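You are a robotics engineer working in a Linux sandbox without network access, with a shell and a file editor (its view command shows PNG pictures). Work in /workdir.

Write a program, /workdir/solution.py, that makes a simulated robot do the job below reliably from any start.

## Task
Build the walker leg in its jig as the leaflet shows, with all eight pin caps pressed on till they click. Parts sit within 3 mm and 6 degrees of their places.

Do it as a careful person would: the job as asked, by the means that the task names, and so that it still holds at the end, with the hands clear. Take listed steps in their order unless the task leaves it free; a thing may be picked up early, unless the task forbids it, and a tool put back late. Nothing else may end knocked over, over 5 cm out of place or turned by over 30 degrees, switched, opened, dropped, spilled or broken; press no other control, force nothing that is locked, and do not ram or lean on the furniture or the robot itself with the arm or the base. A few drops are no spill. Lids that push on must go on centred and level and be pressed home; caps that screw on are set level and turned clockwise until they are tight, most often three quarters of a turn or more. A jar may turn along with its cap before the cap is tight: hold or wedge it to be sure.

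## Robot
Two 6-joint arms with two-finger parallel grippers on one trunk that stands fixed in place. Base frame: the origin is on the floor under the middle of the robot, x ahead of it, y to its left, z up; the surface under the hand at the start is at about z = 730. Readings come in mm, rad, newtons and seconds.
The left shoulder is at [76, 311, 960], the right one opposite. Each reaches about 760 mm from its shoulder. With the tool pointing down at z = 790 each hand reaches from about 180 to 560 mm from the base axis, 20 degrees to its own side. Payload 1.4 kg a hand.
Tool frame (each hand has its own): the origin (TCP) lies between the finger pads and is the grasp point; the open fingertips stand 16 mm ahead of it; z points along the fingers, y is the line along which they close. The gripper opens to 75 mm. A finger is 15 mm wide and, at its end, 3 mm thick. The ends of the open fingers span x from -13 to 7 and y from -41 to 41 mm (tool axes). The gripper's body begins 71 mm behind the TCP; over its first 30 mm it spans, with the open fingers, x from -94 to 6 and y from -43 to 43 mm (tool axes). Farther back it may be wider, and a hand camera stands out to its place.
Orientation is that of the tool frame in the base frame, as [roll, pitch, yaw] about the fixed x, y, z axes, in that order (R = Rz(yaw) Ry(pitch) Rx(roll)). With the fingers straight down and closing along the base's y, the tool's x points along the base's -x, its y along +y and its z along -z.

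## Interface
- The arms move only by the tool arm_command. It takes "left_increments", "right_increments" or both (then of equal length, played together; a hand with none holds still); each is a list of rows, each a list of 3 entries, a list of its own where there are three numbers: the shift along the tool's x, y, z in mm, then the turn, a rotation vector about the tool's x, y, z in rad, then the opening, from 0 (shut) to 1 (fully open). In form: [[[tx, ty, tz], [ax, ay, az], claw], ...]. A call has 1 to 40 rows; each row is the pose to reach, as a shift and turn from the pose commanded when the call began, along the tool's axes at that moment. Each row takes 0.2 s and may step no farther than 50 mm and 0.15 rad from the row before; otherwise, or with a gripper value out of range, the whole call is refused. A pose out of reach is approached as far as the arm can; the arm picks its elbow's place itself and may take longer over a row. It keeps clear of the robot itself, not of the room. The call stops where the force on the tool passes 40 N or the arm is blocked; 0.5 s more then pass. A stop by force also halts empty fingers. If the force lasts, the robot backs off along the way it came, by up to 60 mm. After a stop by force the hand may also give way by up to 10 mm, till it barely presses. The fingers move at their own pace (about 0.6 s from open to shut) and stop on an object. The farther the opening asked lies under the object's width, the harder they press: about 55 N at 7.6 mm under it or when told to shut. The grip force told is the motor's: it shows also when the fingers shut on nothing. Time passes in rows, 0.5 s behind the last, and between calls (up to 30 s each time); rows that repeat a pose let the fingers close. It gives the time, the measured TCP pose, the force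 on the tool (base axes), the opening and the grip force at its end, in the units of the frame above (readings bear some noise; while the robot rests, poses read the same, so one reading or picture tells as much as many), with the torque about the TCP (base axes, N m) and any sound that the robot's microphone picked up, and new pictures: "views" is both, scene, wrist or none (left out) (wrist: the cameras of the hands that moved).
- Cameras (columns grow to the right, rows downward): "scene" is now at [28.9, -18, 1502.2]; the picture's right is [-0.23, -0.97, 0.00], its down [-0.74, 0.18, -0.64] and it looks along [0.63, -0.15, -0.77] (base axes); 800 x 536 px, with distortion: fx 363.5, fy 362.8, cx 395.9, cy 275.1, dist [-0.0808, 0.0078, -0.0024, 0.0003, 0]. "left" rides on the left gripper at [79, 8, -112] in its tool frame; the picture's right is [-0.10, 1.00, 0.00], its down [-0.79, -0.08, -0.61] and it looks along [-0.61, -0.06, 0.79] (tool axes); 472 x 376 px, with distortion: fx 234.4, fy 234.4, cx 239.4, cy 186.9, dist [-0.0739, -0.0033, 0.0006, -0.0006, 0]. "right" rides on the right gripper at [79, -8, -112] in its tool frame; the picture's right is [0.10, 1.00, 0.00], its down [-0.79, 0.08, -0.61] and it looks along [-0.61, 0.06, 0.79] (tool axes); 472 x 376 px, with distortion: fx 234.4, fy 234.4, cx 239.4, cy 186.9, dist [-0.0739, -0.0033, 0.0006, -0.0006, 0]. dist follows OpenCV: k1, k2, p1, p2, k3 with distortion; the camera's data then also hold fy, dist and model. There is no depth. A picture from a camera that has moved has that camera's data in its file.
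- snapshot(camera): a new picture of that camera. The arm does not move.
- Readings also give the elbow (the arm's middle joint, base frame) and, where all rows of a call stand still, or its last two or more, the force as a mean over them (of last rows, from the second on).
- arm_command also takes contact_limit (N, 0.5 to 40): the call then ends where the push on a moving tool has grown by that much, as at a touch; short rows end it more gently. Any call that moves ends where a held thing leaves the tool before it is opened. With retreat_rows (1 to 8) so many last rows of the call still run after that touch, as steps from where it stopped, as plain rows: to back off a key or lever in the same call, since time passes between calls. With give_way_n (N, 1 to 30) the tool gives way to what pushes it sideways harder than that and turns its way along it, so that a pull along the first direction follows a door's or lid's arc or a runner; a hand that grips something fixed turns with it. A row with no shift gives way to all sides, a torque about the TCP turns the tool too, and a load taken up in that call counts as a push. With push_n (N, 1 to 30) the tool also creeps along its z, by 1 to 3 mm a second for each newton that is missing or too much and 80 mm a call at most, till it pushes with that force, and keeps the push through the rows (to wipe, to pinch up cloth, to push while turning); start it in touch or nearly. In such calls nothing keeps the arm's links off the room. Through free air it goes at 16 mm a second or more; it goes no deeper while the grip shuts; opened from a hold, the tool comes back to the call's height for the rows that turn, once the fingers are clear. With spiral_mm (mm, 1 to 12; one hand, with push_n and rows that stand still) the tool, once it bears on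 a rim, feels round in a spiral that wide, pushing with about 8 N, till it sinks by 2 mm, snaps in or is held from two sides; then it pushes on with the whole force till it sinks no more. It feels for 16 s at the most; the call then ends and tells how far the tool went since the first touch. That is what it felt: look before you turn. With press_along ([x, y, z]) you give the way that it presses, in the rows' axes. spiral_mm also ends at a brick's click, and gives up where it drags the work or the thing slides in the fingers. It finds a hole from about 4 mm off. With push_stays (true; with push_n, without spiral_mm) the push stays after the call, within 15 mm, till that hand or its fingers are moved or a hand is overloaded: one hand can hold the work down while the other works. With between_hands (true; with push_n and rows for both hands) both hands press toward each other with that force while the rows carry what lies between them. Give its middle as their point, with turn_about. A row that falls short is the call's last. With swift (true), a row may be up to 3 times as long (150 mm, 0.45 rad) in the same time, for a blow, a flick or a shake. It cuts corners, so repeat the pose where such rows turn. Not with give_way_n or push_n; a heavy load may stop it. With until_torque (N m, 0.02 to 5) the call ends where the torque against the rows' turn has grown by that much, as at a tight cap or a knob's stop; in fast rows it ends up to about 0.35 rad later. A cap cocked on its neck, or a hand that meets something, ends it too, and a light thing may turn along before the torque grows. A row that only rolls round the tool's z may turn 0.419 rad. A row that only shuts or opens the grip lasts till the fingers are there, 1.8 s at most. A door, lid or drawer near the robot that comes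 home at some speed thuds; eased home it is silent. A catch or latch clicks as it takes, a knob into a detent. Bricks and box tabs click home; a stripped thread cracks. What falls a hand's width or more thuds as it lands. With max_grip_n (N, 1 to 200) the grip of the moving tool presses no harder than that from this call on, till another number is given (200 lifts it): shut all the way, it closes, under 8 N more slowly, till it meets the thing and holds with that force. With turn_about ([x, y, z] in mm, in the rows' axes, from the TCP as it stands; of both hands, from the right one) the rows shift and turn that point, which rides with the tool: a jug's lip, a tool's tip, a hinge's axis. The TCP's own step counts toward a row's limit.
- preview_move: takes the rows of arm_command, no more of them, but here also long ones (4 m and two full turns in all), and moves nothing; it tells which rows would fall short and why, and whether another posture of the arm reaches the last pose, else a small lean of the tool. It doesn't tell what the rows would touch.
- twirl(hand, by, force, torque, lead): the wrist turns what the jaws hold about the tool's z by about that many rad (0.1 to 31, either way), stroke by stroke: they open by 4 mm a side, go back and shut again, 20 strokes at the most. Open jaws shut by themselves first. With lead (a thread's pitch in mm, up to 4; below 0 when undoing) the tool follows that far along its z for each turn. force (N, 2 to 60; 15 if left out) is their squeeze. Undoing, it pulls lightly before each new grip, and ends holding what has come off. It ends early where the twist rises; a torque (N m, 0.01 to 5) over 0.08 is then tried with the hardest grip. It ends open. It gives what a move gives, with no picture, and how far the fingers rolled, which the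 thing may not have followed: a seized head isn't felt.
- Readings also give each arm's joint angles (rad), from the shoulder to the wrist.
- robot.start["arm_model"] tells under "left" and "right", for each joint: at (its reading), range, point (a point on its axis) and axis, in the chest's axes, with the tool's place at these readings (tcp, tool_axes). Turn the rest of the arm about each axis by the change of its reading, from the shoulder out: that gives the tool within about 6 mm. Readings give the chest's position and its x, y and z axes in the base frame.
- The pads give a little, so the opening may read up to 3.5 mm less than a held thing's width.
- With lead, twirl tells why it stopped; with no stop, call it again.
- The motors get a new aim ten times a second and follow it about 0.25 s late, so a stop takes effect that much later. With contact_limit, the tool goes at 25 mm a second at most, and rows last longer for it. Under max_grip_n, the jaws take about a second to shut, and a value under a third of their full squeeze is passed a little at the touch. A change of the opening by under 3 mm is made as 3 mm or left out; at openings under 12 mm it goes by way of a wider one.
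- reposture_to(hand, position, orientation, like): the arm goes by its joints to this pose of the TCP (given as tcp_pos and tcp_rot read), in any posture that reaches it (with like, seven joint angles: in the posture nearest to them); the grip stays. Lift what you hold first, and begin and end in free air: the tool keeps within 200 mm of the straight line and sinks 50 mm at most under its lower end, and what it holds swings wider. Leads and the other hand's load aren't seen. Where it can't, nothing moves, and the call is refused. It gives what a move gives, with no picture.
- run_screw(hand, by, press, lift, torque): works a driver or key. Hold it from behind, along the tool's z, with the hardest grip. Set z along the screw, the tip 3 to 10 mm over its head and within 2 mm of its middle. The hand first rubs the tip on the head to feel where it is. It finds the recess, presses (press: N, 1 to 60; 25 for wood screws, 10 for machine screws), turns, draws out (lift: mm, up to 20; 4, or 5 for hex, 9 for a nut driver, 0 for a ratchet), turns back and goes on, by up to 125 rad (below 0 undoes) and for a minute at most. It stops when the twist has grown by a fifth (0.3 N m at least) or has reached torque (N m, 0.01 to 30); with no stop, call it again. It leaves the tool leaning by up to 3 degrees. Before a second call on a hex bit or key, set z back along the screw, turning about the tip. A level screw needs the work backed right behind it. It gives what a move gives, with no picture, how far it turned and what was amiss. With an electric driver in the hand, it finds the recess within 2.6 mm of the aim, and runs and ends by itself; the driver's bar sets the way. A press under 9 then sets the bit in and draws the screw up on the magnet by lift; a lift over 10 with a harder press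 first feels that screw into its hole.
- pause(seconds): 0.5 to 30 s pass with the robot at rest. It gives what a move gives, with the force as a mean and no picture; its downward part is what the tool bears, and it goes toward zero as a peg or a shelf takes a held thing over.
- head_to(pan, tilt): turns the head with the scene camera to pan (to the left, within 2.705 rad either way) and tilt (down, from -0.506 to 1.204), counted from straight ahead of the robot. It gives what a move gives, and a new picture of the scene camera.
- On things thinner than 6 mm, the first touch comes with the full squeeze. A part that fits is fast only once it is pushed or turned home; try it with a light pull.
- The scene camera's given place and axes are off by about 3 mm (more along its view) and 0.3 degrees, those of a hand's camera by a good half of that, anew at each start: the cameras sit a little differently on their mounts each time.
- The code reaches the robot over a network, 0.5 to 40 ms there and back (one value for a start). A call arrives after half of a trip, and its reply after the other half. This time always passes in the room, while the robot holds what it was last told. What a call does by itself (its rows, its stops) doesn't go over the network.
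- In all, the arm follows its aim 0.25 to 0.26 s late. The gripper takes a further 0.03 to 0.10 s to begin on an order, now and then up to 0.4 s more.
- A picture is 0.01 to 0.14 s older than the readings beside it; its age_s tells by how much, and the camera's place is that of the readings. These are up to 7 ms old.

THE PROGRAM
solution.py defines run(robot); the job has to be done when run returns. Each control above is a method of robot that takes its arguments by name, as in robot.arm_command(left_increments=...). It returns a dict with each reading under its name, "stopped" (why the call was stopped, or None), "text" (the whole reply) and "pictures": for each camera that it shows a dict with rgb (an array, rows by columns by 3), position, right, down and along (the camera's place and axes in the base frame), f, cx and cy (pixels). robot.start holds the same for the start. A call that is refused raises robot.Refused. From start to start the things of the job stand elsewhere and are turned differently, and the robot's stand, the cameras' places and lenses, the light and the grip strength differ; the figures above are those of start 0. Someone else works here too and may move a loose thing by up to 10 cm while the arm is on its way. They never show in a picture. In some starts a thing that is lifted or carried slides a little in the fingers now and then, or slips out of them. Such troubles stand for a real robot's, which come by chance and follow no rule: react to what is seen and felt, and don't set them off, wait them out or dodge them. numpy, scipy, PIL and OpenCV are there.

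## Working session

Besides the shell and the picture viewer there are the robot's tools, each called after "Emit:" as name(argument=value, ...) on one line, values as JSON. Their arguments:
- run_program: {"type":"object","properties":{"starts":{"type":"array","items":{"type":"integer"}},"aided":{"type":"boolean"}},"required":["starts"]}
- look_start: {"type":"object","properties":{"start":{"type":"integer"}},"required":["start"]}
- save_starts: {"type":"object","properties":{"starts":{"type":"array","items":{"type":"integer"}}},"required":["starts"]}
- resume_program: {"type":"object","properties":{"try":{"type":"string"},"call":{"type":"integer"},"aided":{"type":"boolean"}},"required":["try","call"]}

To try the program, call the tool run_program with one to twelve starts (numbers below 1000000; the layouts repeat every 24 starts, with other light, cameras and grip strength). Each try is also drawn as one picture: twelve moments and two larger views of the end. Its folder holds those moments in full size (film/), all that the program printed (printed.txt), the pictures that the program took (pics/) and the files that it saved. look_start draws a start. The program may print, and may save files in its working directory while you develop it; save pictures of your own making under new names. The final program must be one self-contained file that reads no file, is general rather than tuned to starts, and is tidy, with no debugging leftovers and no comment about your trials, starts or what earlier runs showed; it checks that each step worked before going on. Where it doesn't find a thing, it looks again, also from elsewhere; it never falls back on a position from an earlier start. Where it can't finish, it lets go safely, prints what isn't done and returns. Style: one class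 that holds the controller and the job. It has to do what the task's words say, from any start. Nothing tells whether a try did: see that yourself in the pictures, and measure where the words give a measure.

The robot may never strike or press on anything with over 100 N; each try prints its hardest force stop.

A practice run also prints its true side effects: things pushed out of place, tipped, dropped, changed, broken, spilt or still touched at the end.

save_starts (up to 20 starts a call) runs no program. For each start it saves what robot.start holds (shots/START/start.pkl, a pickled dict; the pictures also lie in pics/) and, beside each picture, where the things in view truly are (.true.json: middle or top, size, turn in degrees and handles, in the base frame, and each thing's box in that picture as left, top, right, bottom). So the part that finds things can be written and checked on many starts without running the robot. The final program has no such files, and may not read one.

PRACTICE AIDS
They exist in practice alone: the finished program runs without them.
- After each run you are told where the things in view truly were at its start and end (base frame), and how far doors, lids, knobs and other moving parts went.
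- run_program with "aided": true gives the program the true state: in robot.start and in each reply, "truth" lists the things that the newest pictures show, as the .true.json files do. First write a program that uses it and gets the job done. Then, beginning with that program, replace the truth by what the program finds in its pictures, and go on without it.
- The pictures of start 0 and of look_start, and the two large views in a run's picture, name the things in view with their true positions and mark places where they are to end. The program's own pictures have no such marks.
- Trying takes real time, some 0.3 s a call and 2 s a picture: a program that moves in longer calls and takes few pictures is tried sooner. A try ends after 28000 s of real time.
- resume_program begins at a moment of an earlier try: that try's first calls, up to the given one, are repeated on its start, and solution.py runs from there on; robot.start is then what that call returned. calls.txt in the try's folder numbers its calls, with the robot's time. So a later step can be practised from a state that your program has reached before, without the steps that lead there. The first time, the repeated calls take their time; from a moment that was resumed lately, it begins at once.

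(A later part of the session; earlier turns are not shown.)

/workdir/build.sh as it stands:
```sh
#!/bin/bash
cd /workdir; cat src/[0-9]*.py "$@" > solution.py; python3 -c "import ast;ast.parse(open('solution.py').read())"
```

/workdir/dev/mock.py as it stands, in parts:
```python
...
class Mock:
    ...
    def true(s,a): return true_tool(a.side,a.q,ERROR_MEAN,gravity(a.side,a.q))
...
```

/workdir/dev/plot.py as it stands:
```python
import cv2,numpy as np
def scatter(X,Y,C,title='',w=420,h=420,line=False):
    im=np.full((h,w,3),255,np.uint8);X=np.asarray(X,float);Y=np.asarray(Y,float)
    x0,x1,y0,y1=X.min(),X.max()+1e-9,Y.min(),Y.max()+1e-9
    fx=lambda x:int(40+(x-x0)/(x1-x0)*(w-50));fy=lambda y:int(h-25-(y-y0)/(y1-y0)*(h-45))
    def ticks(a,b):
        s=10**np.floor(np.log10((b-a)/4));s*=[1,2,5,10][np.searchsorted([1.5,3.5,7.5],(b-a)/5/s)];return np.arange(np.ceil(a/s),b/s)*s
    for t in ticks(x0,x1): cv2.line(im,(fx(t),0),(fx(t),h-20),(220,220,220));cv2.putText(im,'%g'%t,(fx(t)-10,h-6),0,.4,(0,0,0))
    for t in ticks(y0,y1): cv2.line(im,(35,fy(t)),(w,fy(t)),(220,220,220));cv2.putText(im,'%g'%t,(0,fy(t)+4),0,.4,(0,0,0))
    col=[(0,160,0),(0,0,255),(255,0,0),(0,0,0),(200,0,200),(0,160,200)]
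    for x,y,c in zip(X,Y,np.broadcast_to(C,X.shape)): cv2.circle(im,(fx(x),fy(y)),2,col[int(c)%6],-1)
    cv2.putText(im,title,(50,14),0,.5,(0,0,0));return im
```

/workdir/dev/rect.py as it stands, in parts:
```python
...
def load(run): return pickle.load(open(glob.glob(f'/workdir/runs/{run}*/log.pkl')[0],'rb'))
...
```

```bash
cd /workdir && cat src/60_arms* dev/harness.py dev/full.py dev/lib.py dev/replay.py
```

```text
# ---------------------------------------------------------------- the controller and the job

PATIENCE = 20  # setbacks that are put up with on the way to one more filled seat


class Setback(Exception):
    """A step did not work out; the part has to be looked for again."""


class LegBuilder:
    """Controls both arms and does the job."""

    def __init__(self, robot):
        self.robot = robot
        self.arms = [Record(name=name, side=side, error=ERROR_MEAN.copy(), doubt=np.diag(ERROR_SPREAD ** 2), q=None,
                            lag=0.0, trail=np.zeros(6), claw=1.0, held=None, calibrated=False, parked=False)
                     for name, side in (('left', 1), ('right', -1))]
        self.heard = ''
        self.note(robot.start)
        for arm in self.arms:
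            arm.aim = arm.q
            arm.mount = inv(forward(arm.side, arm.q)) @ make_view(robot.start['pictures'][arm.name]).T
        self.kinds, self.seats = catalogue(), seats_of_leg()
        self.jig, self.jig_doubt = None, np.zeros(3)
        self.board = self.rough_board = None
        self.bare = np.zeros(CELLS.shape[:2], bool)  # where the board was seen to be empty
        self.loose, self.leads = [], []  # parts that were made out, and places where there may be one
        self.shunned = []  # tool poses at which a step failed
        self.regrasps = 0  # parts laid down since a seat was filled
        self.upset = set()  # kinds of which a part may lie any way up
        self.busy, self.unheard = None, 0  # the arm at work; caps that sit on their pins but gave no click
        self.audits = {4, 8, 16}  # the numbers of filled seats at which all of them are looked over
        self.patience = PATIENCE

    # ------------------------------------------------------------ readings

    def note(self, reply):
        """Takes in the readings of a reply."""
        for arm in self.arms:
            turn = Rotation.from_euler('xyz', reply[arm.name + '_tcp_rot']).as_matrix()
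            read = pose(reply[arm.name + '_tcp_pos'], turn)
            q = inverse(arm.side, read)
            moved = np.zeros(6) if arm.q is None else q - arm.q
            arm.lag = np.clip(arm.lag - moved[0], -SHOULDER_PLAY, SHOULDER_PLAY)
            keep = np.ones(30)
            keep[REST] = np.exp(-norm(moved) / 0.5)
            arm.error *= keep
            arm.doubt = arm.doubt * np.outer(keep, keep) + np.diag((1 - keep ** 2) * ERROR_SPREAD ** 2)
            arm.q, arm.load, arm.width = q, gravity(arm.side, q), reply[arm.name + '_gripper_width']
        self.heard += str(reply.get('heard') or '')
        return reply

    def tool(self, arm, error=None):
        """Where the tool truly is."""
        return true_tool(arm.side, arm.q + np.r_[arm.lag, np.zeros(5)], arm.error if error is None else error, arm.load)

    def camera(self, arm, error=None):
        """Where the hand's camera truly is."""
        error = arm.error if error is None else error
        return self.tool(arm, error) @ nudged(arm.mount, error[MOUNT])

    def grip(self, arm):
        """The held part's pose in the tool's frame."""
        return nudged(arm.mount, arm.error[MOUNT]) @ arm.held.seen

    def carried(self, arm):
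        """Where the held part truly is."""
        return self.camera(arm) @ arm.held.seen

    # ------------------------------------------------------------ moving

    def joints(self, arm, T):
        """The joint readings that bring the tool truly to T."""
        load = gravity(arm.side, joints_for(arm.side, T, arm.error))
        return joints_for(arm.side, T, arm.error, load) - np.r_[arm.lag, np.zeros(5)]

    def steer(self, arm, T, force=np.zeros(3), point=None):
        """The joint aim that holds the tool at T while it exerts a force at a point."""
        q = self.joints(arm, T)
        aim = inverse(arm.side, nudged(forward(arm.side, q), arm.trail))
        return aim if point is None else aim + leverage(arm.side, q, point) @ force / STIFFNESS

    def play(self, arm, steps, pressing=False):
        """Moves through steps of (joint aim, least number of rows to get there); tells whether all were in reach."""
        aims, arm.parked = [arm.aim], False
        for goal, rows in steps:
            goal = np.clip(goal, LIMITS[0] + 0.004, LIMITS[1] - 0.004)
            joints = np.linspace(aims[-1], goal, 9)
            path = forward(arm.side, joints)
            strides = np.array([gap(A, B) for A, B in zip(path, path[1:])]) * 8
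            need = max(norm(strides[:, :3]).max() / 42, norm(strides[:, 3:]).max() / 0.13,
                       np.abs(goal - aims[-1]).max() / 0.14, 8 * np.abs(np.diff(stretch(joints))).max())
            aims += list(np.linspace(aims[-1], goal, max(rows, int(need) + 1) + 1)[1:])
        aims = np.array(aims[1:])
        while len(aims):
            rows = inv(forward(arm.side, arm.aim)) @ forward(arm.side, aims[:40])
            turns = Rotation.from_matrix(rows[:, :3, :3]).as_rotvec()
            count = np.argmax(np.r_[norm(turns), 4] > 2.8)
            increments = [[T[:3, 3].tolist(), turn.tolist(), float(arm.claw)] for T, turn in zip(rows[:count], turns)]
            reply = self.note(self.robot.arm_command(**{arm.name + '_increments': increments}, views='none'))
            if reply['stopped']:
                arm.aim = arm.q
                raise Setback(reply['stopped'])
            if short := re.search(r'out of reach.*?row (\d+)', reply['text']):
                self.log('OUT OF REACH ' + reply['text'][short.start():][:150].replace('\n', ' | '))
                arm.aim = [arm.aim, *aims][int(short[1]) - 1] if pressing else arm.q
                return False
            arm.aim, aims = aims[count - 1], aims[count:]
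        return True

    def move(self, arm, T, rows=1):
        arm.trail = np.zeros(6)
        self.play(arm, [(self.joints(arm, T), rows)])

    def lower(self, arm, T, height):
        """Comes down slowly to a height over T, and learns by how much the tool trails its aim."""
        goal = self.steer(arm, nudged(T, height * slant(arm.side, self.as_read(arm, T))))
        far = norm(gap(forward(arm.side, arm.aim), forward(arm.side, goal))[:3])
        brisk = [(goal + (arm.aim - goal) * 9 / far, int(far / 14))] if far > 14 else []
        self.play(arm, brisk + [(goal, 3)])
        arm.trail = gap(forward(arm.side, arm.q), forward(arm.side, arm.aim))

    def hover(self, arm, T, height):
        """Travels to over T and comes down to a height."""
        self.travel(arm, nudged(T, (height + 17) * slant(arm.side, self.as_read(arm, T))))
        self.lower(arm, T, height)

    def lift(self, arm, height, rows=4):
        """Goes straight up, and a little toward the shoulder where the arm would be stretched."""
        tool = self.tool(arm)
        up = shifted(tool, height * unit(Z - tool[2, 1] * tool[:3, 1] * (arm.held is None)))
        goals = shifted(up, np.arange(20)[:, None] * unit((shoulder(arm.side) - tool[:3, 3]) * [1, 1, 0]))
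        bent = joints_for(arm.side, goals, arm.error, arm.load)[:, 2] > min(arm.q[2], STRETCHED)
        self.move(arm, goals[bent.argmax() if bent.any() else -1], rows)

    def as_read(self, arm, T):
        """What the readings will be when the tool is truly at T."""
        return forward(arm.side, self.joints(arm, T))

    def set_opening(self, arm, width, rows=3):
        arm.claw = np.clip(width / OPEN, 0, 1)
        self.play(arm, [(arm.aim, rows)])

    def travel(self, arm, T):
        """Goes up as far as need be, across and down to T."""
        def truly(q):
            return stand(arm.side, arm.error) @ forward(arm.side, q + arm.error[OFFSET] + arm.error[SAG] * arm.load)

        end, relief = self.joints(arm, T), self.relief(floor=BOARD + 24)
        q = np.linspace(arm.q, end, int(np.abs(end - arm.q).max() / 0.1) + 2)
        line, lift = truly(q), np.zeros((len(q), 3))
        load = apply(self.grip(arm), arm.held.kind.body.points[::4]) if arm.held else np.zeros((1, 3))
        least = min(20, *trunk_gap(line[[0, -1]]))
        for _ in range(4):
            poses = truly(q)
            room = np.min([*hand_room(relief, poses, arm.width), headroom(relief.blunt, apply(poses, load))], 0)
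            want = np.c_[np.maximum(least - trunk_gap(poses), 0), np.zeros(len(q)), np.clip(28 - room, 0, 120)]
            if want.max() < 3:
                break
            lift += cv2.dilate(want, np.ones((5, 1), np.uint8))
            q = joints_for(arm.side, shifted(line, lift), arm.error, arm.load)
            q = np.clip(q, LIMITS[0] + 0.03, LIMITS[1] - 0.03)
        arm.trail = np.zeros(6)
        self.play(arm, [(aim, 1) for aim in (*q[int(lift[0, 2] == 0):], end)])
        if norm(gap(forward(arm.side, arm.q), forward(arm.side, end))[:3]) > 30:
            arm.aim = arm.q
            raise Setback('the arm did not get there')

    def park(self, arm):
        """Takes a hand out to its side, clear of the work."""
        if not arm.parked:
            self.travel(arm, pose([250, 480 * arm.side, 980], tool_turn(0)))
            arm.parked = True


import pickle, time, traceback, os
np.set_printoptions(suppress=True, precision=2, linewidth=170)
def show(d): return '[%.1f %.1f %.1f|%.2f %.2f %.2f]' % (*d[:3], *np.degrees(d[3:]))
LIMIT_CALLS = 900
class Logged:
    def __init__(s, robot): s.r = robot; s.start = robot.start; s.Refused = robot.Refused; s.log = [('start', {}, robot.start)]; s.views = {}
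    def __getattr__(s, name):
        def f(**k):
            if len(s.log) > LIMIT_CALLS: raise TimeoutError('calls')
            r = getattr(s.r, name)(**k); s.log.append((name, k, r)); return r
        return f
    def save(s):
        for i, (n, k, r) in enumerate(s.log):
            if r.get('pictures'): s.log[i] = (n, k, dict(r, pictures={c: dict(p, rgb=cv2.imencode('.png', p['rgb'])[1]) for c, p in r['pictures'].items()}))
        pickle.dump((s.log, s.views), open('log.pkl', 'wb'))
def truth(robot, name): 
    return [pose([*t['centre'][:2], t['foot_top_z'][0]], about(2, np.radians(t['yaw']))) for t in robot.start['truth'] if t['name'] == name]
def overlay(view, bodies, others=(), sc=3, name=None):
    im = cv2.resize((255 * (view.rgb[..., ::-1] / 255.) ** .7).astype(np.uint8), None, fx=sc, fy=sc, interpolation=cv2.INTER_CUBIC)
    for i, b in enumerate(bodies):
        e = seen_edges(view, [b], [o for o in bodies if o is not b])
        for x, y in (project(view, e[:, :3]) + .5) * sc - .5: cv2.circle(im, (int(x * 16), int(y * 16)), 12, (255, 0, 255), -1, cv2.LINE_AA, 4)
    if name: cv2.imwrite(name + '.jpg', im[:270 * sc])
    return im
NAME={'hip block':'hip','knee block':'knee','foot block':'foot','foot sole':'sole','thigh link':'thigh','shin link':'shin','pin cap':'cap'}
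def _log(self, tag, d=None, view=None, arm=None, what='v'):
    n = len(self.robot.log) - 1
    if tag:
        with open('dbg.txt', 'a') as f: print(n, tag, '' if d is None else show(d), file=f)
    if view is not None:
        bodies = self.standing() + ([(arm.held.kind.body, self.carried(arm))] if arm and arm.held else []) + [(t.kind.body, t.T) for t in self.loose]
        self.robot.views[n] = dict(T=view.T, free=np.packbits(view.free), what=what, bodies=[([k for k in SHAPES if SHAPES[k] is b][0], T) for b, T in bodies])
if 'LegBuilder' in globals(): LegBuilder.log = _log


def run(robot):
    robot = Logged(robot); b = LegBuilder(robot); t0 = time.process_time()
    try:
        b.build(); b.finish()
    except Exception:
        with open('dbg.txt', 'a') as f: traceback.print_exc(file=f)
        print('EXCEPTION')
    b.log('END filled %d cpu %.0f' % (len(b.built) - 1, time.process_time() - t0))
    robot.save()
import sys,pickle,time,glob;sys.path.insert(0,'/workdir/dev')
from rect import load
from eng import sheet
from plot import scatter
exec(''.join(open(f).read() for f in sorted(glob.glob('/workdir/src/[0-9]*.py'))))
exec(open('/workdir/dev/harness.py').read())
def readT(r,h): return pose(r[h+'_tcp_pos'],Rotation.from_euler('xyz',r[h+'_tcp_rot']).as_matrix())
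def state(d,i):
    b=LegBuilder.__new__(LegBuilder); b.__dict__.update(pickle.load(open(f'/workdir/runs/{d}/state{i}.pkl','rb'))); b.kinds=catalogue()
    for t in b.loose+[a.held for a in b.arms if a.held]: t.kind=b.kinds[t.kind.name]
    b.log=lambda *a:print(a[0]); return b
# python3 dev/replay.py 020_start31 114 [more calls]: replays a run with its own code; saves the builder's state before the first plan/call after each index
import sys,pickle,os,cv2,copy
d=sys.argv[1]; stops=sorted(int(a) for a in sys.argv[2:])
os.makedirs('/tmp/rp',exist_ok=True); os.chdir('/tmp/rp')
G={'__name__':'sol'}; exec(open(f'/workdir/runs/{d}/solution.py').read(),G)
L,V=pickle.load(open(f'/workdir/runs/{d}/log.pkl','rb'))
def dec(r):
    return dict(r,pictures={c:dict(p,rgb=cv2.imdecode(p['rgb'],1)) for c,p in r['pictures'].items()}) if r.get('pictures') else r
class Done(BaseException): pass
class R:
    Refused=type('Refused',(Exception,),{})
    def __init__(s): s.start=dec(L[0][2]); s.log=[0]; s.views={}
    def __getattr__(s,name):
        def f(**k):
            i=len(s.log)
            if stops and i>stops[0]:
                st={k:v for k,v in b.__dict__.items() if k not in('robot',)}
                pickle.dump(st,open(f'/workdir/runs/{d}/state{stops.pop(0)}.pkl','wb'))
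                if not stops: raise Done
            assert L[i][0]==name,(i,name,L[i][0]); s.log.append(0); return dec(L[i][2])
        return f
b=G['LegBuilder'](R())
try: b.build(); b.finish()
except Done: pass
```

```bash
cd /workdir && ./build.sh dev/harness.py dev/full.py && sed -n 62,86p src/90_steps.py && cat dev/su.sh
```

```text
            if failures:
                self.shove(thing)
            raise Setback('there is no way to take the %s' % thing.name)
        arm, inner = plan.arm, inv(thing.T) @ plan.tool
        self.log('PICK %s %s %s cost %.1f lean %.0f w %.0f %s' % (thing.name, thing.xy.round(), arm.name, plan.cost, np.degrees(np.arccos(min(1, -plan.tool[2, 2]))), plan.width, 'seat' if plan.seat else 'LAY' + '*' * plan.makeshift))
        self.use(arm)
        arm.claw = 1.0
        self.hover(arm, plan.tool, 30)
        self.shunned.append(plan.tool)
        for spread, height in ((5, 13), (2, 0)):
            self.follow(arm, thing, spread)
            arm.claw = min(1.0, plan.opening / OPEN)
            self.lower(arm, thing.T @ inner, height)
        for again in (True, False):
            off = gap(thing.T @ inner, self.tool(arm))
            self.log('  at %.0f' % (plan.opening - plan.width), off)
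            if off[2] < 2.2 + (not again) + 3 * plan.makeshift and norm(off[:2]) < 3.5:
                break
            if not again:
                self.lift(arm, 40)
                raise Setback('the fingers met something beside the %s' % thing.name)
            self.lower(arm, thing.T @ inner, 0)
        if plan.makeshift:  # the fingertips stay on the ground while they close, to get as much of the part as they can
            self.bear(arm, inv(inner), [(thing.T, -2.5 * Z, 4)], inner[:3, 3])
        grip = inv(self.tool(arm)) @ thing.T
cd /workdir; for d in runs/$1*; do echo "== $d $(grep -c SETBACK $d/dbg.txt) setbacks, $(grep -c ' LAY \[' $d/dbg.txt) lays, $(tail -1 $d/dbg.txt)"; grep -h "SETBACK\|OUT OF\|STOP\|Error\|MOVED\|ASIDE" $d/dbg.txt | cut -c1-${3:-90} | head -${2:-6}; done
```

Emit:
run_program(starts=[974,981,979])

```text
start 974: the program ran to its end; ended at 694 s after 366 calls; force stops 0; side effects: none; picture: runs/030_start974/film.png
truly, at the start (base frame, mm): leg jig middle [349.0, -21.0, 751.0], turned 89.0 degrees; hip block middle [395.0, 277.0, 758.0], turned 123.0 degrees; knee block middle [474.0, -45.0, 758.0], turned -155.0 degrees; foot block middle [479.0, 60.0, 758.0], turned -9.0 degrees; foot sole middle [549.0, -337.0, 750.0], turned -13.0 degrees; thigh link middle [445.0, 205.0, 746.0], turned 0.0 degrees; thigh link middle [548.0, 325.0, 741.0], turned 154.0 degrees; shin link middle [273.0, 220.0, 746.0], turned -112.0 degrees; shin link middle [604.0, -46.0, 734.0], turned 96.0 degrees; pin cap middle [492.0, -333.0, 748.0], turned -3.0 degrees; pin cap middle [441.0, -237.0, 748.0], turned 46.0 degrees; pin cap middle [600.0, -176.0, 736.0], turned -168.0 degrees; pin cap middle [532.0, -255.0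, 748.0], turned -178.0 degrees; pin cap middle [603.0, -241.0, 736.0], turned -172.0 degrees; pin cap middle [417.0, -205.0, 748.0], turned 110.0 degrees; pin cap middle [425.0, -282.0, 748.0], turned 35.0 degrees
truly, at the end (base frame, mm): leg jig middle [349.0, -21.0, 751.0], turned 89.0 degrees; hip block middle [358.0, -124.0, 771.0], turned 89.0 degrees; knee block middle [334.0, -25.0, 771.0], turned 88.0 degrees; foot block middle [350.0, 85.0, 771.0], turned 89.0 degrees; foot sole middle [350.0, 105.0, 763.0], turned 89.0 degrees; thigh link middle [329.0, -75.0, 775.0], turned -71.0 degrees; thigh link middle [363.0, -75.0, 775.0], turned -71.0 degrees; shin link middle [365.0, 32.0, 775.0], turned 72.0 degrees; shin link middle [597.0, -80.0, 734.0], turned 90.0 degrees; pin cap middle [492.0, -333.0, 748.0], turned -3.0 degrees; pin cap middle [441.0, -237.0, 748.0], turned 46.0 degrees; pin cap middle [600.0, -176.0, 736.0], turned -168.0 degrees; pin cap middle [532.0, -255.0, 748.0], turned -178.0 degrees; pin cap middle [603.0, -241.0, 736.0], turned -172.0 degrees; pin cap middle [417.0, -205.0, 748.0], turned 110.0 degrees; pin cap middle [425.0, -282.0, 748.0], turned 35.0 degrees
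Setback: the sole did not go in.
Setback: the thigh did not go in.
Setback: the thigh did not go in.
Setback: the thigh did not go in.
Setback: the fingers met something beside the shin.
Setback: there is no way to take the shin.
Setback: the fingers met something beside the shin.
Setback: there is no way to take the shin.
Setback: there is no way to take the shin.
Setback: there is no way to take the shin.
Setback: there is no way to take the shin.
Setback: there is no way to take the shin.
Setback: there is no way to take the shin.
Setback: there is no way to take the shin.
Setback: there is no way to take the shin.
Setback: there is no way to take the shin.
Setback: there is no way to take the shin.
Setback: there is no way to take the shin.
Setback: there is no way to take the shin.
Setback: there is no way to take the shin.
Setback: there is no way to take the shin.
Setback: there is no way to take the shin.
Setback: there is no way to take the shin.
Setback: there is no way to take the shin.
Setback: there is no way to take the shin.
Not done: shin, cap, cap, cap, cap, cap, cap, cap, cap.

start 981: the program ran to its end; ended at 791 s after 391 calls; force stops 0; side effects: none; picture: runs/030_start981/film.png
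truly, at the start (base frame, mm): leg jig middle [442.0, 8.0, 751.0], turned -90.0 degrees; hip block middle [605.0, 212.0, 758.0], turned 31.0 degrees; knee block middle [631.0, 344.0, 758.0], turned -68.0 degrees; foot block middle [584.0, 119.0, 758.0], turned -86.0 degrees; foot sole middle [581.0, -132.0, 750.0], turned -152.0 degrees; thigh link middle [417.0, 341.0, 746.0], turned 109.0 degrees; thigh link middle [478.0, 226.0, 746.0], turned -74.0 degrees; shin link middle [308.0, 262.0, 737.0], turned -91.0 degrees; shin link middle [648.0, -76.0, 742.0], turned -101.0 degrees; pin cap middle [542.0, -310.0, 748.0], turned 56.0 degrees; pin cap middle [608.0, -207.0, 748.0], turned -116.0 degrees; pin cap middle [530.0, -75.0, 748.0], turned 48.0 degrees; pin cap middle [444.0, -360.0, 736.0], turned -95.0 degrees; pin cap middle [559.0, -274.0, 748.0], turned 41.0 degrees; pin cap middle [525.0, -17.0, 748.0], turned 141.0 degrees; pin cap middle [578.0, -317.0, 748.0], turned 66.0 degrees
truly, at the end (base frame, mm): leg jig middle [442.0, 8.0, 751.0], turned -90.0 degrees; hip block middle [431.0, 110.0, 771.0], turned -90.0 degrees; knee block middle [457.0, 12.0, 771.0], turned -90.0 degrees; foot block middle [443.0, -98.0, 771.0], turned -90.0 degrees; foot sole middle [444.0, -118.0, 763.0], turned -90.0 degrees; thigh link middle [461.0, 62.0, 775.0], turned -70.0 degrees; thigh link middle [427.0, 62.0, 775.0], turned -70.0 degrees; shin link middle [427.0, -46.0, 775.0], turned -107.0 degrees; shin link middle [647.0, -82.0, 734.0], turned -90.0 degrees; pin cap middle [542.0, -310.0, 748.0], turned 56.0 degrees; pin cap middle [608.0, -207.0, 748.0], turned -116.0 degrees; pin cap middle [530.0, -75.0, 748.0], turned 48.0 degrees; pin cap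 middle [444.0, -360.0, 736.0], turned -95.0 degrees; pin cap middle [559.0, -274.0, 748.0], turned 41.0 degrees; pin cap middle [525.0, -17.0, 748.0], turned 141.0 degrees; pin cap middle [578.0, -317.0, 748.0], turned 66.0 degrees
Setback: there is no way to take the shin.
Setback: there is no way to take the shin.
Setback: there is no way to take the shin.
Setback: there is no way to take the shin.
Setback: there is no way to take the shin.
Setback: there is no way to take the shin.
Setback: there is no way to take the shin.
Setback: there is no way to take the shin.
Setback: there is no way to take the shin.
Setback: there is no way to take the shin.
Setback: there is no way to take the shin.
Setback: there is no way to take the shin.
Setback: there is no way to take the shin.
Setback: there is no way to take the shin.
Setback: the shin is not where it was.
Setback: there is no way to take the shin.
Setback: there is no way to take the shin.
Setback: there is no way to take the shin.
Setback: there is no way to take the shin.
Setback: there is no way to take the shin.
Setback: there is no way to take the shin.
Setback: there is no way to take the shin.
Setback: there is no way to take the shin.
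Setback: there is no way to take the shin.
Setback: there is no way to take the shin.
Setback: there is no way to take the shin.
Setback: there is no way to take the shin.
Setback: there is no way to take the shin.
Setback: there is no way to take the shin.
Setback: there is no way to take the shin.
Not done: shin, cap, cap, cap, cap, cap, cap, cap, cap.

start 979: the program ran to its end; ended at 1075 s after 569 calls; force stops 0; side effects: none; picture: runs/030_start979/film.png
truly, at the start (base frame, mm): leg jig middle [442.0, -42.0, 751.0], turned -90.0 degrees; hip block middle [616.0, 305.0, 758.0], turned -19.0 degrees; knee block middle [554.0, -38.0, 758.0], turned -117.0 degrees; foot block middle [653.0, 14.0, 753.0], turned -176.0 degrees; foot sole middle [548.0, 74.0, 750.0], turned 25.0 degrees; thigh link middle [333.0, 225.0, 746.0], turned -176.0 degrees; thigh link middle [464.0, 166.0, 746.0], turned 15.0 degrees; shin link middle [413.0, 304.0, 746.0], turned -75.0 degrees; shin link middle [315.0, -177.0, 744.0], turned 107.0 degrees; pin cap middle [340.0, -51.0, 748.0], turned -16.0 degrees; pin cap middle [316.0, -399.0, 736.0], turned -28.0 degrees; pin cap middle [593.0, -221.0, 748.0], turned -32.0 degrees; pin cap middle [600.0, -312.0, 748.0], turned -20.0 degrees; pin cap middle [596.0, -350.0, 748.0], turned 84.0 degrees; pin cap middle [519.0, -243.0, 748.0], turned 91.0 degrees; pin cap middle [331.0, -17.0, 748.0], turned -39.0 degrees
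truly, at the end (base frame, mm): leg jig middle [442.0, -42.0, 751.0], turned -90.0 degrees; hip block middle [431.0, 60.0, 771.0], turned -90.0 degrees; knee block middle [458.0, -38.0, 771.0], turned -90.0 degrees; foot block middle [444.0, -149.0, 771.0], turned -90.0 degrees; foot sole middle [445.0, -169.0, 763.0], turned -90.0 degrees; thigh link middle [462.0, 12.0, 775.0], turned 111.0 degrees; thigh link middle [428.0, 12.0, 775.0], turned -70.0 degrees; shin link middle [428.0, -96.0, 775.0], turned -107.0 degrees; shin link middle [462.0, -96.0, 775.0], turned -107.0 degrees; pin cap middle [475.0, -23.0, 785.0], turned -151.0 degrees; pin cap middle [415.0, -140.0, 785.0], turned 2.0 degrees; pin cap middle [414.0, 47.0, 785.0], turned 10.0 degrees; pin cap middle [475.0, -53.0, 785.0], turned -34.0 degrees; pin cap middle [449.0, -140.0, 785.0], turned 172.0 degrees; pin cap middle [441.0, -23.0, 785.0], turned -60.0 degrees; pin cap middle [448.0, 47.0, 785.0], turned -36.0 degrees
Setback: stopped in row 4 (left hand): the held thing left the tool; the commanded pose is now the measured one.
Setback: stopped in row 4 (left hand): the held thing left the tool; the commanded pose is now the measured one.
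Setback: the sole did not go in.
Setback: the sole did not go in.
Setback: the sole did not go in.
Setback: the thigh did not go in.
Setback: the cap did not go in.
The leg is built and all eight caps clicked.
```

```bash
cd /workdir && grep -n -A200 "DONE shin" runs/030_start974/dbg.txt | cut -c1-150 | head -60; echo ======; grep -A200 "DONE shin" runs/030_start981/dbg.txt | cut -c1-150 | head -30; echo; grep -B3 -A8 "not where" runs/030_start981/dbg.txt | cut -c1-150
```

```text
155:303 DONE shin 
156-306 stock shin [605. -44.] jig 0.65 n66 chi0: shin[606. -45.]0.59/0 shin[606. -45.]0.59/0 
157-306 SETBACK there is no way to take the shin 
158-308 stock shin [606. -45.] jig 0.67 n59 chi0: shin[605. -45.]0.58/0 shin[605. -45.]0.58/0 
159-311 stock shin [605. -45.] jig 0.00 n0: shin[605. -44.]0.63/0 cap[ 599. -171.]0.62/89 cap[598.   2.]0.38/0 shin[605. -44.]0.62/0 
160-311 PICK shin [605. -44.] right cost 29.1 lean 14 w 16 LAY* 
161-314   refind 0.60 [2.1 0.0 0.0|0.05 -0.02 -0.02]
162-316   refind 0.57 [1.1 0.3 0.3|-0.04 0.05 -0.04]
163-317   at 11 [0.6 0.7 10.3|0.37 -0.08 0.43]
164-318   at 11 [0.1 0.1 9.9|0.35 -0.19 0.06]
165-319 SETBACK the fingers met something beside the shin 
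166-322 stock shin [605. -44.] jig 0.00 n0: shin[606. -45.]0.62/0 shin[605. -45.]0.61/0 
167-322 SHOVE shin [606. -45.] by [  0 -50   0] right 
168-325   refind 0.72 [0.8 0.6 -0.6|-0.09 0.16 0.00]
169-327   refind 0.74 [0.2 0.8 0.0|-0.06 -0.01 0.11]
170-329   shoved [5.0 -6.5 -2.6|-0.61 -0.30 -0.72]
171-330 SETBACK there is no way to take the shin 
172-333 stock shin [607. -93.] jig 0.67 n69 chi2: shin[600. -82.]0.53/0 shin[599. -78.]0.71/0 
173-333 SETBACK there is no way to take the shin 
174-335 stock shin [599. -78.] jig 0.67 n87 chi1: shin[599. -79.]0.66/0 shin[599. -79.]0.65/0 
175-335 SETBACK there is no way to take the shin 
176-337 stock shin [599. -79.] jig 0.63 n79 chi3: shin[600. -79.]0.67/0 shin[600. -79.]0.64/0 
177-337 SETBACK there is no way to take the shin 
178-339 stock shin [600. -79.] jig 0.62 n86 chi2: shin[599. -78.]0.66/0 shin[599. -78.]0.65/0 
179-339 SETBACK there is no way to take the shin 
180-341 stock shin [599. -78.] jig 0.64 n86 chi4: shin[600. -78.]0.69/1 shin[599. -78.]0.66/0 
181-341 SETBACK there is no way to take the shin 
182-343 stock shin [600. -78.] jig 0.62 n84 chi1: shin[600. -78.]0.68/1 shin[599. -78.]0.66/0 
183-343 SETBACK there is no way to take the shin 
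184-345 stock shin [600. -78.] jig 0.63 n85 chi2: shin[600. -78.]0.70/1 shin[599. -78.]0.67/0 
185-345 SETBACK there is no way to take the shin 
186-347 stock shin [600. -78.] jig 0.68 n83 chi1: shin[600. -78.]0.72/1 shin[600. -78.]0.69/0 
187-347 SETBACK there is no way to take the shin 
188-349 stock shin [600. -78.] jig 0.65 n83 chi1: shin[600. -78.]0.71/1 shin[600. -78.]0.68/0 
189-349 SETBACK there is no way to take the shin 
190-351 stock shin [600. -78.] jig 0.65 n81 chi1: shin[601. -78.]0.69/2 shin[600. -78.]0.67/0 
191-351 SETBACK there is no way to take the shin 
192-353 stock shin [601. -78.] jig 0.64 n82 chi4: shin[600. -78.]0.69/2 shin[600. -78.]0.67/0 
193-353 SETBACK there is no way to take the shin 
194-355 stock shin [600. -78.] jig 0.64 n79 chi0: shin[600. -78.]0.69/2 shin[600. -78.]0.66/0 
195-355 SETBACK there is no way to take the shin 
196-357 stock shin [600. -78.] jig 0.65 n81 chi1: shin[600. -78.]0.70/2 shin[600. -78.]0.67/0 
197-357 SETBACK there is no way to take the shin 
198-359 stock shin [600. -78.] jig 0.64 n84 chi0: shin[600. -78.]0.72/2 shin[600. -78.]0.69/0 
199-359 SETBACK there is no way to take the shin 
200-361 stock shin [600. -78.] jig 0.66 n82 chi6: shin[600. -78.]0.73/2 shin[600. -78.]0.69/0 
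201-361 SETBACK there is no way to take the shin 
202-363 stock shin [600. -78.] jig 0.65 n79 chi5: shin[600. -77.]0.72/2 shin[600. -77.]0.69/0 
203-363 SETBACK there is no way to take the shin 
204-365 stock shin [600. -77.] jig 0.66 n82 chi4: shin[600. -77.]0.71/2 shin[600. -77.]0.69/0 
205-365 SETBACK there is no way to take the shin 
206-366 END filled 7 cpu 134 
======
301 DONE shin 
303 survey cap[ 578. -311.]1.00 cap[ 558. -267.]1.00 cap[ 438. -347.]1.00 cap[ 542. -303.]1.00 cap[ 260. -213.]0.64 cap[ 316. -311.]0.33 
305 stock shin [644. -81.] jig 0.57 n318 chi4: shin[651. -82.]0.63/14 shin[651. -82.]0.64/14 
305 SHOVE shin [651. -82.] by [-70  14   0] right 
309   refind 0.44 [-3.1 2.5 1.0|0.00 -0.48 -0.60]
311   refind 0.51 [-0.7 -0.3 1.5|-0.06 -0.62 0.12]
313   shoved [0.5 -1.8 -3.7|0.22 0.65 0.08]
314 SETBACK there is no way to take the shin 
317 stock shin [578. -66.] jig 0.67 n354 chi1: cap[535. -72.]0.50/0 cap[530. -14.]0.57/0 shin[642. -81.]0.54/49 
319 survey cap[ 578. -311.]1.00 cap[ 438. -347.]1.00 cap[ 542. -303.]1.00 cap[ 558. -267.]1.00 cap[ 260. -213.]0.65 cap[ 316. -311.]0.33 
321 stock shin [642. -81.] jig 0.57 n314 chi4: shin[651. -84.]0.61/13 shin[652. -84.]0.59/13 
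321 SHOVE shin [651. -84.] by [-70  14   0] right 
325   refind 0.36 [-4.6 7.7 0.4|0.07 -0.52 -1.06]
327   refind 0.41 [0.1 4.8 0.2|0.11 -0.59 0.24]
329   shoved [0.7 1.3 -2.2|-0.12 -0.04 0.14]
330 SETBACK there is no way to take the shin 
333 stock shin [577. -58.] jig 0.57 n430 chi6: cap[530. -14.]0.52/0 cap[536. -72.]0.45/0 shin[650. -77.]0.48/36 
335 survey cap[ 578. -311.]1.00 cap[ 542. -303.]1.00 cap[ 438. -347.]1.00 cap[ 558. -267.]1.00 cap[ 260. -213.]0.66 cap[ 316. -311.]0.34 
337 stock shin [650. -77.] jig 0.58 n319 chi2: shin[651. -83.]0.62/16 shin[651. -83.]0.61/16 
337 SHOVE shin [651. -83.] by [-70  14   0] right 
341   refind 0.39 [-4.2 11.3 0.4|0.03 -0.33 -1.03]
343   refind 0.36 [0.4 0.6 0.4|0.01 -0.42 -0.01]
345   shoved [1.9 -0.7 -1.9|0.30 0.11 -0.03]
346 SETBACK there is no way to take the shin 
349 stock shin [577. -57.] jig 0.64 n412 chi2: cap[530. -14.]0.56/0 cap[535. -72.]0.47/0 shin[651. -78.]0.55/46 
351 stock shin [651. -78.] jig 0.63 n74 chi5: shin[654. -79.]0.53/0 
354 stock shin [654. -79.] jig 0.63 n354 chi7: shin[654. -79.]0.68/0 shin[654. -82.]0.55/0 
354 SETBACK there is no way to take the shin 
356 stock shin [654. -79.] jig 0.60 n301 chi2: shin[654. -79.]0.58/0 shin[651. -83.]0.60/16 
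356 PICK shin [651. -83.] right cost 31.6 lean 54 w 19 LAY* 

356 stock shin [654. -79.] jig 0.60 n301 chi2: shin[654. -79.]0.58/0 shin[651. -83.]0.60/16 
356 PICK shin [651. -83.] right cost 31.6 lean 54 w 19 LAY* 
359   refind 0.20 [-2.0 -1.6 -1.1|-0.16 -0.05 3.95]
360 SETBACK the shin is not where it was 
362 stock shin [651. -83.] jig 0.66 n252 chi1: shin[650. -83.]0.50/16 shin[653. -79.]0.64/0 
362 SETBACK there is no way to take the shin 
364 stock shin [653. -79.] jig 0.63 n238 chi2: shin[654. -79.]0.65/1 shin[652. -81.]0.64/10 
364 SETBACK there is no way to take the shin 
366 stock shin [654. -79.] jig 0.64 n241 chi3: shin[654. -79.]0.66/1 shin[654. -79.]0.62/0 
366 SETBACK there is no way to take the shin 
368 stock shin [654. -79.] jig 0.63 n239 chi10: shin[654. -79.]0.66/1 shin[653. -79.]0.60/0 
368 SETBACK there is no way to take the shin 
```

View /workdir/runs/030_start974/film.png

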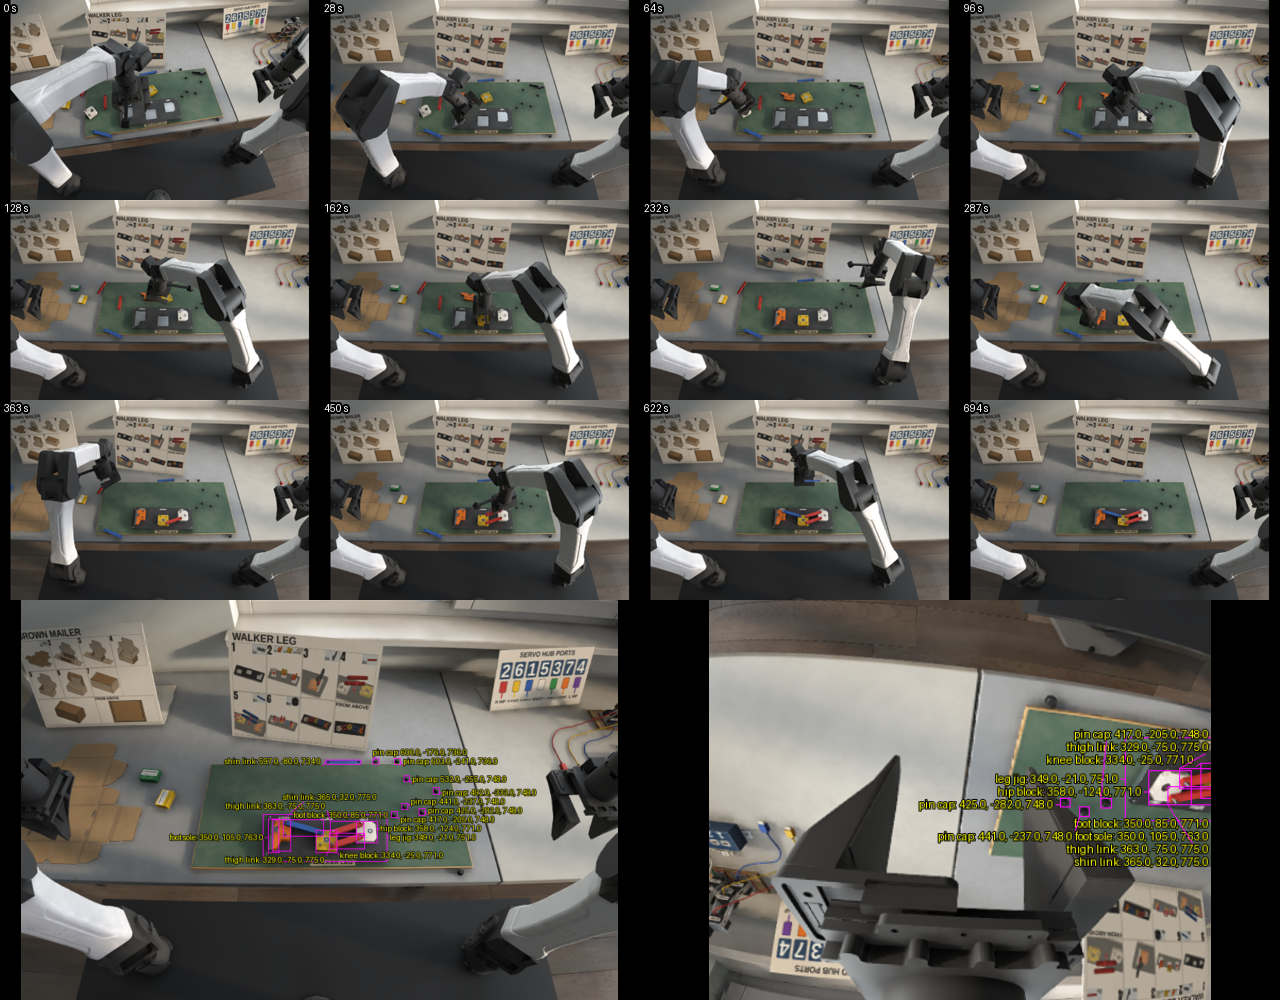

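```bash
cd /workdir && ls dev && ls shots | wc -l && ls shots | tr '\n' ' ' && cat dev/cover.py dev/covs.py && ls shots/14 shots/14/pics && python3 -c "
import json;d=json.load(open('shots/14/pics/000_scene.true.json'));print(json.dumps(d)[:1500])"
```

```text
act0.py
base.py
bund.py
calls.py
capo.py
cov1.py
cover.pkl
cover.py
covs.py
ctl0.py
ds.py
e1.py
e2.py
e3.py
e4.py
e5.py
e_id.py
ed.py
eng.py
fault.py
fr.py
full.py
grab.py
harness.py
held.py
id.sh
kin.py
kin2.py
kin3.py
lib.py
m.py
mock.py
plan0.py
plot.py
rect.py
replay.py
rv.py
s_id.py
same.py
shapes.py
sheet.py
st.py
stiff.py
su.sh
t_head.py
t_held.py
t_held2.py
t_id.py
t_plan.py
t_sole.py
t_survey.py
trail.py
v_id.py
vw.py
when.py
why.py
x1.py
x2.py
x3.py
x4.py
x9.py
32
0 1 10 11 12 13 14 15 16 17 18 19 2 20 21 22 23 24 25 26 27 28 29 3 30 31 4 5 6 7 8 9 # planner coverage on synthetic placements: python3 dev/cover.py gen | run <part 0|1> <tag> [only: tag of earlier results to redo the hard ones]
exec(open('/workdir/dev/lib.py').read())
import json
def layout(n):
    st=pickle.load(open(f'/workdir/shots/{n}/start.pkl','rb')); tr=json.load(open(f'/workdir/shots/{n}/pics/000_scene.true.json'))['things']
    return st,tr
def settle(kind,R,xy,board):
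    T=shifted(resting(kind.body,R),(*xy,0)); c=apply(T,[kind.centre])[0]; out=beyond(board,BOARD_SIZE,c[:2]); pts=apply(T,kind.body.points)
    if out.max()<-1: return shifted(T,BOARD*Z)
    if beyond(board,BOARD_SIZE,pts[:,:2]).max(1).min()>0: return shifted(T,TABLE*Z)
    axis=out.argmax(); away=board[:3,axis]*np.sign((c[:2]-board[:2,3])@board[:2,axis]); e=np.r_[c[:2],0]-out[axis]*away
    for a in np.arange(0.02,0.65,.01):
        U=shifted(pose(e,rot(a*np.cross(Z,away)))@pose(-e)@T,BOARD*Z)
        if apply(U,kind.body.hull)[:,2].min()<TABLE+.2: return U
    if kind.name=='cap' and np.random.rand()<.5: R=about(2,np.random.rand()*7)@about(1,np.pi/2); T=shifted(resting(kind.body,R),(*xy,0)); pts=apply(T,kind.body.points)
    return shifted(T,TABLE*Z+away*(np.random.uniform(1,12)-((pts-e)@away).min()))
if sys.argv[1]=='gen':
    np.random.seed(1); K=catalogue(); cases=[]; total=0; lay=[]
    for n in range(24):
        st,tr=layout(n); v=make_view(st['pictures']['scene']); board=find_board(v); jig=[pose([*t['centre'][:2],742],about(2,np.radians(t['yaw']))) for t in tr if t['name']=='leg jig'][0]
        if board is None: board=pose(jig[:3,3]+[38,2,0],about(2,np.pi/2))
        lay.append((board,jig,np.array([t['centre'][:2] for t in tr if t['name'] in NAME])))
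        rel=(lay[-1][2]-board[:2,3]); print(n,board[:2,3].round(),int(np.degrees(np.arctan2(board[1,0],board[0,0]))),jig[:2,3],rel.min(0).round(),rel.max(0).round(),end=' | ' if n%2==0 else '\n')
    allrel=np.vstack([l[2]-l[0][:2,3] for l in lay])
    for it in range(100):
        n=it%24; board,jig,_=lay[n]
        for name in ['hip','knee','foot','sole','thigh','thigh','shin','shin']+['cap']*8:
            k=K[name]
            while True:
                m=np.random.randint(24); xy=lay[m][2][np.random.randint(len(lay[m][2]))]-lay[m][0][:2,3]+board[:2,3]+np.random.normal(0,4,2)
                R=about(2,np.random.uniform(0,2*np.pi)); T=settle(k,R,xy,board)
                if beyond(jig,JIG_SIZE,apply(T,k.body.hull)[:,:2]).max(1).min()>12: break
            if T[2,3]<741 and T[2,2]>.99 and name in('sole','thigh','shin') and np.random.rand()<.4:
                T=settle(k,R@k.rests[np.random.randint(len(k.rests))][:3,:3],T[:2,3],board)
            if abs(apply(T,k.body.hull)[:,2].min()-742)>.1 or xy[0]>570 or xy[0]<290: cases.append((it,n,name,T))
    pickle.dump((lay,cases),open('/workdir/dev/cover.pkl','wb')); print(len(cases))
if sys.argv[1]=='run':
    lay,cases=pickle.load(open('/workdir/dev/cover.pkl','rb')); part=int(sys.argv[2]); res={}; cv2.setNumThreads(1)
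    if len(sys.argv)>4:
        old={**pickle.load(open(f'/tmp/cov_{sys.argv[4]}0.pkl','rb')),**pickle.load(open(f'/tmp/cov_{sys.argv[4]}1.pkl','rb'))}; ids=[i for i in old if old[i][0]>25]
    else: ids=list(range(len(cases)))
    b=LegBuilder(Record(start=layout(0)[0])); b.log=lambda *a:0
    for i in sorted(ids)[part::2]:
        it,n,name,T=cases[i]; b.board,b.jig=lay[n][:2]; b.bare=(beyond(b.board,BOARD_SIZE,CELLS).max(-1)<-2)
        order=list(dict.fromkeys(s.name for s in b.seats))
        for s in b.seats: s.place=s.T if order.index(s.name)<order.index(name) else None
        k=b.kinds[name]; t=Record(kind=k,name=name,T=T,xy=apply(T,[k.centre])[0,:2],merit=.8); b.loose=[t]; t0=time.time()
        p=b.plan_pick(t); res[i]=(p.cost if p else np.inf,bool(p and p.seat),time.time()-t0)
    pickle.dump(res,open(f'/tmp/cov_{sys.argv[3]}{part}.pkl','wb'))
if sys.argv[1]=='show':
    lay,cases=pickle.load(open('/workdir/dev/cover.pkl','rb')); res={**pickle.load(open(f'/tmp/cov_{sys.argv[2]}0.pkl','rb')),**pickle.load(open(f'/tmp/cov_{sys.argv[2]}1.pkl','rb'))}
    c=np.array([r[0] for r in res.values()]); print(len(c),'none',np.isinf(c).sum(),'>35',(c>35).sum(),'>25',(c>25).sum(),'lays',sum(not r[1] for r in res.values()),'time %.1f max %.1f'%(np.mean([r[2] for r in res.values()]),max(r[2] for r in res.values())))
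    print('layouts with none: %d of 100'%len({cases[i][0] for i in res if np.isinf(res[i][0])}))
    out=[]
    for i in sorted(res,key=lambda i:(cases[i][2],cases[i][3][0,3])):
        if res[i][0]>float(sys.argv[3]):
            it,n,name,T=cases[i]; out.append('%d %s(%d,%d,%d) t%d y%d e%d:%.0f'%(i,name,*T[:3,3],np.degrees(np.arccos(np.clip(T[2,2],-1,1))),np.degrees(np.arctan2(T[1,0],T[0,0])),beyond(lay[n][0],BOARD_SIZE,T[:2,3]).max(),res[i][0]))
    print('; '.join(out))
exec(open('/workdir/dev/cover.py').read().split("if sys.argv[1]=='gen'")[0])
lay,cases=pickle.load(open('/workdir/dev/cover.pkl','rb')); res={**pickle.load(open(f'/tmp/cov_{sys.argv[1]}0.pkl','rb')),**pickle.load(open(f'/tmp/cov_{sys.argv[1]}1.pkl','rb'))}
b=LegBuilder(Record(start=layout(0)[0])); b.log=lambda *a:0
for i in sorted(i for i in res if np.isinf(res[i][0])):
    it,n,name,T=cases[i]; b.board,b.jig=lay[n][:2]; b.bare=(beyond(b.board,BOARD_SIZE,CELLS).max(-1)<-2)
    order=list(dict.fromkeys(s.name for s in b.seats))
    for s in b.seats: s.place=s.T if order.index(s.name)<order.index(name) else None
    k=b.kinds[name]; t=Record(kind=k,name=name,T=T,xy=apply(T,[k.centre])[0,:2],merit=.8); b.loose=[t]; t0=time.time()
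    p=b.plan_shove(t); print(i,name,T[:3,3].round(),'tilt %d yaw %d e%d'%(np.degrees(np.arccos(np.clip(T[2,2],-1,1))),np.degrees(np.arctan2(T[1,0],T[0,0])),beyond(lay[n][0],BOARD_SIZE,T[:2,3]).max()),len(b.shifts(t,b.relief(t))),p and (round(float(p.cost),1),p.shift),'%.0fs'%(time.time()-t0))
shots/14:
pics
start.pkl

shots/14/pics:
000_left.json
000_left.png
000_left.true.json
000_right.json
000_right.png
000_right.true.json
000_scene.json
000_scene.png
000_scene.true.json
{"time_s": 0.0, "things": [{"name": "leg jig", "centre": [349.0, -21.0, 751.0], "size": [300.0, 118.0, 18.0], "yaw": 89.0, "tilt": 0, "foot_top_z": [742.0, 760.0], "box": [308, 264, 461, 331]}, {"name": "hip block", "centre": [395.0, 277.0, 758.0], "size": [49.0, 54.0, 32.0], "yaw": 123.0, "tilt": 0, "foot_top_z": [742.0, 774.0], "box": [220, 277, 254, 309]}, {"name": "knee block", "centre": [474.0, -45.0, 758.0], "size": [52.0, 54.0, 32.0], "yaw": -155.0, "tilt": 0, "foot_top_z": [742.0, 774.0], "box": [387, 229, 403, 257]}, {"name": "foot block", "centre": [479.0, 60.0, 758.0], "size": [40.0, 79.0, 32.0], "yaw": -9.0, "tilt": 0, "foot_top_z": [742.0, 774.0]}, {"name": "foot sole", "centre": [549.0, -337.0, 750.0], "size": [18.0, 84.0, 16.0], "yaw": -13.0, "tilt": 0, "foot_top_z": [742.0, 758.0], "box": [490, 198, 526, 211]}, {"name": "thigh link", "centre": [445.0, 205.0, 746.0], "size": [89.0, 14.0, 8.0], "yaw": 0.0, "tilt": 0, "foot_top_z": [742.0, 750.0], "box": [269, 250, 278, 287]}, {"name": "thigh link", "centre": [548.0, 325.0, 741.0], "size": [89.0, 14.0, 8.0], "yaw": 154.0, "tilt": 19, "foot_top_z": [729.0, 753.0], "box": [212, 229, 230, 253]}, {"name": "shin link", "centre": [273.0, 220.0, 746.0], "size": [104.0, 14.0, 8.0], "yaw": -112.0, "tilt": 0, "foot_top_z": [742.0, 750.0], "box": [239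, 336, 289, 356]}, {"name": "shin link", "centre": [604.0, -46.0, 734.0], "size": [104.0, 14.0, 8.0], "yaw": 96.0, "tilt": 0, "foot_top_z": [730.0, 738.0], "box": [384, 195, 40
```

```bash
cd /workdir && python3 - <<'E'
import json
for n in range(8):
    a=json.load(open(f'shots/{n}/pics/000_scene.true.json'))['things']; b=json.load(open(f'shots/{n+24}/pics/000_scene.true.json'))['things']
    f=lambda L:sorted((t['name'],*t['centre']) for t in L if t['name'] in('hip block','shin link','leg jig'))
    print(n,f(a),'\n ',f(b))
E
ls runs | grep -E "start(14|38|62|21|45|69|93)$"
```

```text
0 [('hip block', 335.0, 77.0, 758.0), ('leg jig', 442.0, -42.0, 751.0), ('shin link', 380.0, 201.0, 746.0), ('shin link', 571.0, -203.0, 746.0)] 
  [('hip block', 335.0, 77.0, 758.0), ('leg jig', 442.0, -42.0, 751.0), ('shin link', 380.0, 201.0, 746.0), ('shin link', 571.0, -203.0, 746.0)]
1 [('hip block', 541.0, 208.0, 758.0), ('leg jig', 442.0, 8.0, 751.0), ('shin link', 433.0, 253.0, 746.0), ('shin link', 485.0, -337.0, 746.0)] 
  [('hip block', 541.0, 207.0, 758.0), ('leg jig', 442.0, 8.0, 751.0), ('shin link', 433.0, 253.0, 746.0), ('shin link', 485.0, -337.0, 746.0)]
2 [('hip block', 701.0, 57.0, 755.0), ('leg jig', 492.0, -42.0, 751.0), ('shin link', 431.0, 263.0, 746.0), ('shin link', 693.0, -304.0, 745.0)] 
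  [('hip block', 701.0, 57.0, 755.0), ('leg jig', 492.0, -42.0, 751.0), ('shin link', 431.0, 263.0, 746.0), ('shin link', 693.0, -304.0, 745.0)]
3 [('hip block', 532.0, 105.0, 758.0), ('leg jig', 342.0, 0.0, 751.0), ('shin link', 472.0, 335.0, 746.0), ('shin link', 541.0, -97.0, 746.0)] 
  [('hip block', 532.0, 105.0, 758.0), ('leg jig', 342.0, 0.0, 751.0), ('shin link', 472.0, 335.0, 746.0), ('shin link', 541.0, -97.0, 746.0)]
4 [('hip block', 479.0, 281.0, 753.0), ('leg jig', 392.0, -92.0, 751.0), ('shin link', 462.0, 177.0, 746.0), ('shin link', 532.0, -219.0, 746.0)] 
  [('hip block', 480.0, 281.0, 753.0), ('leg jig', 392.0, -92.0, 751.0), ('shin link', 462.0, 177.0, 746.0), ('shin link', 532.0, -219.0, 746.0)]
5 [('hip block', 440.0, 119.0, 758.0), ('leg jig', 392.0, -92.0, 751.0), ('shin link', 272.0, 141.0, 746.0), ('shin link', 554.0, -339.0, 746.0)] 
  [('hip block', 440.0, 119.0, 758.0), ('leg jig', 392.0, -92.0, 751.0), ('shin link', 272.0, 141.0, 746.0), ('shin link', 554.0, -339.0, 746.0)]
6 [('hip block', 515.0, 326.0, 754.0), ('leg jig', 442.0, -42.0, 751.0), ('shin link', 333.0, 110.0, 746.0), ('shin link', 503.0, -325.0, 746.0)] 
  [('hip block', 515.0, 326.0, 754.0), ('leg jig', 442.0, -42.0, 751.0), ('shin link', 333.0, 110.0, 746.0), ('shin link', 503.0, -325.0, 746.0)]
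7 [('hip block', 564.0, 325.0, 755.0), ('leg jig', 392.0, -42.0, 751.0), ('shin link', 256.0, 258.0, 740.0), ('shin link', 517.0, -309.0, 746.0)] 
  [('hip block', 564.0, 325.0, 755.0), ('leg jig', 392.0, -42.0, 751.0), ('shin link', 256.0, 258.0, 740.0), ('shin link', 517.0, -309.0, 746.0)]
005_start14
018_start21
020_start38
025_start45
025_start62
```

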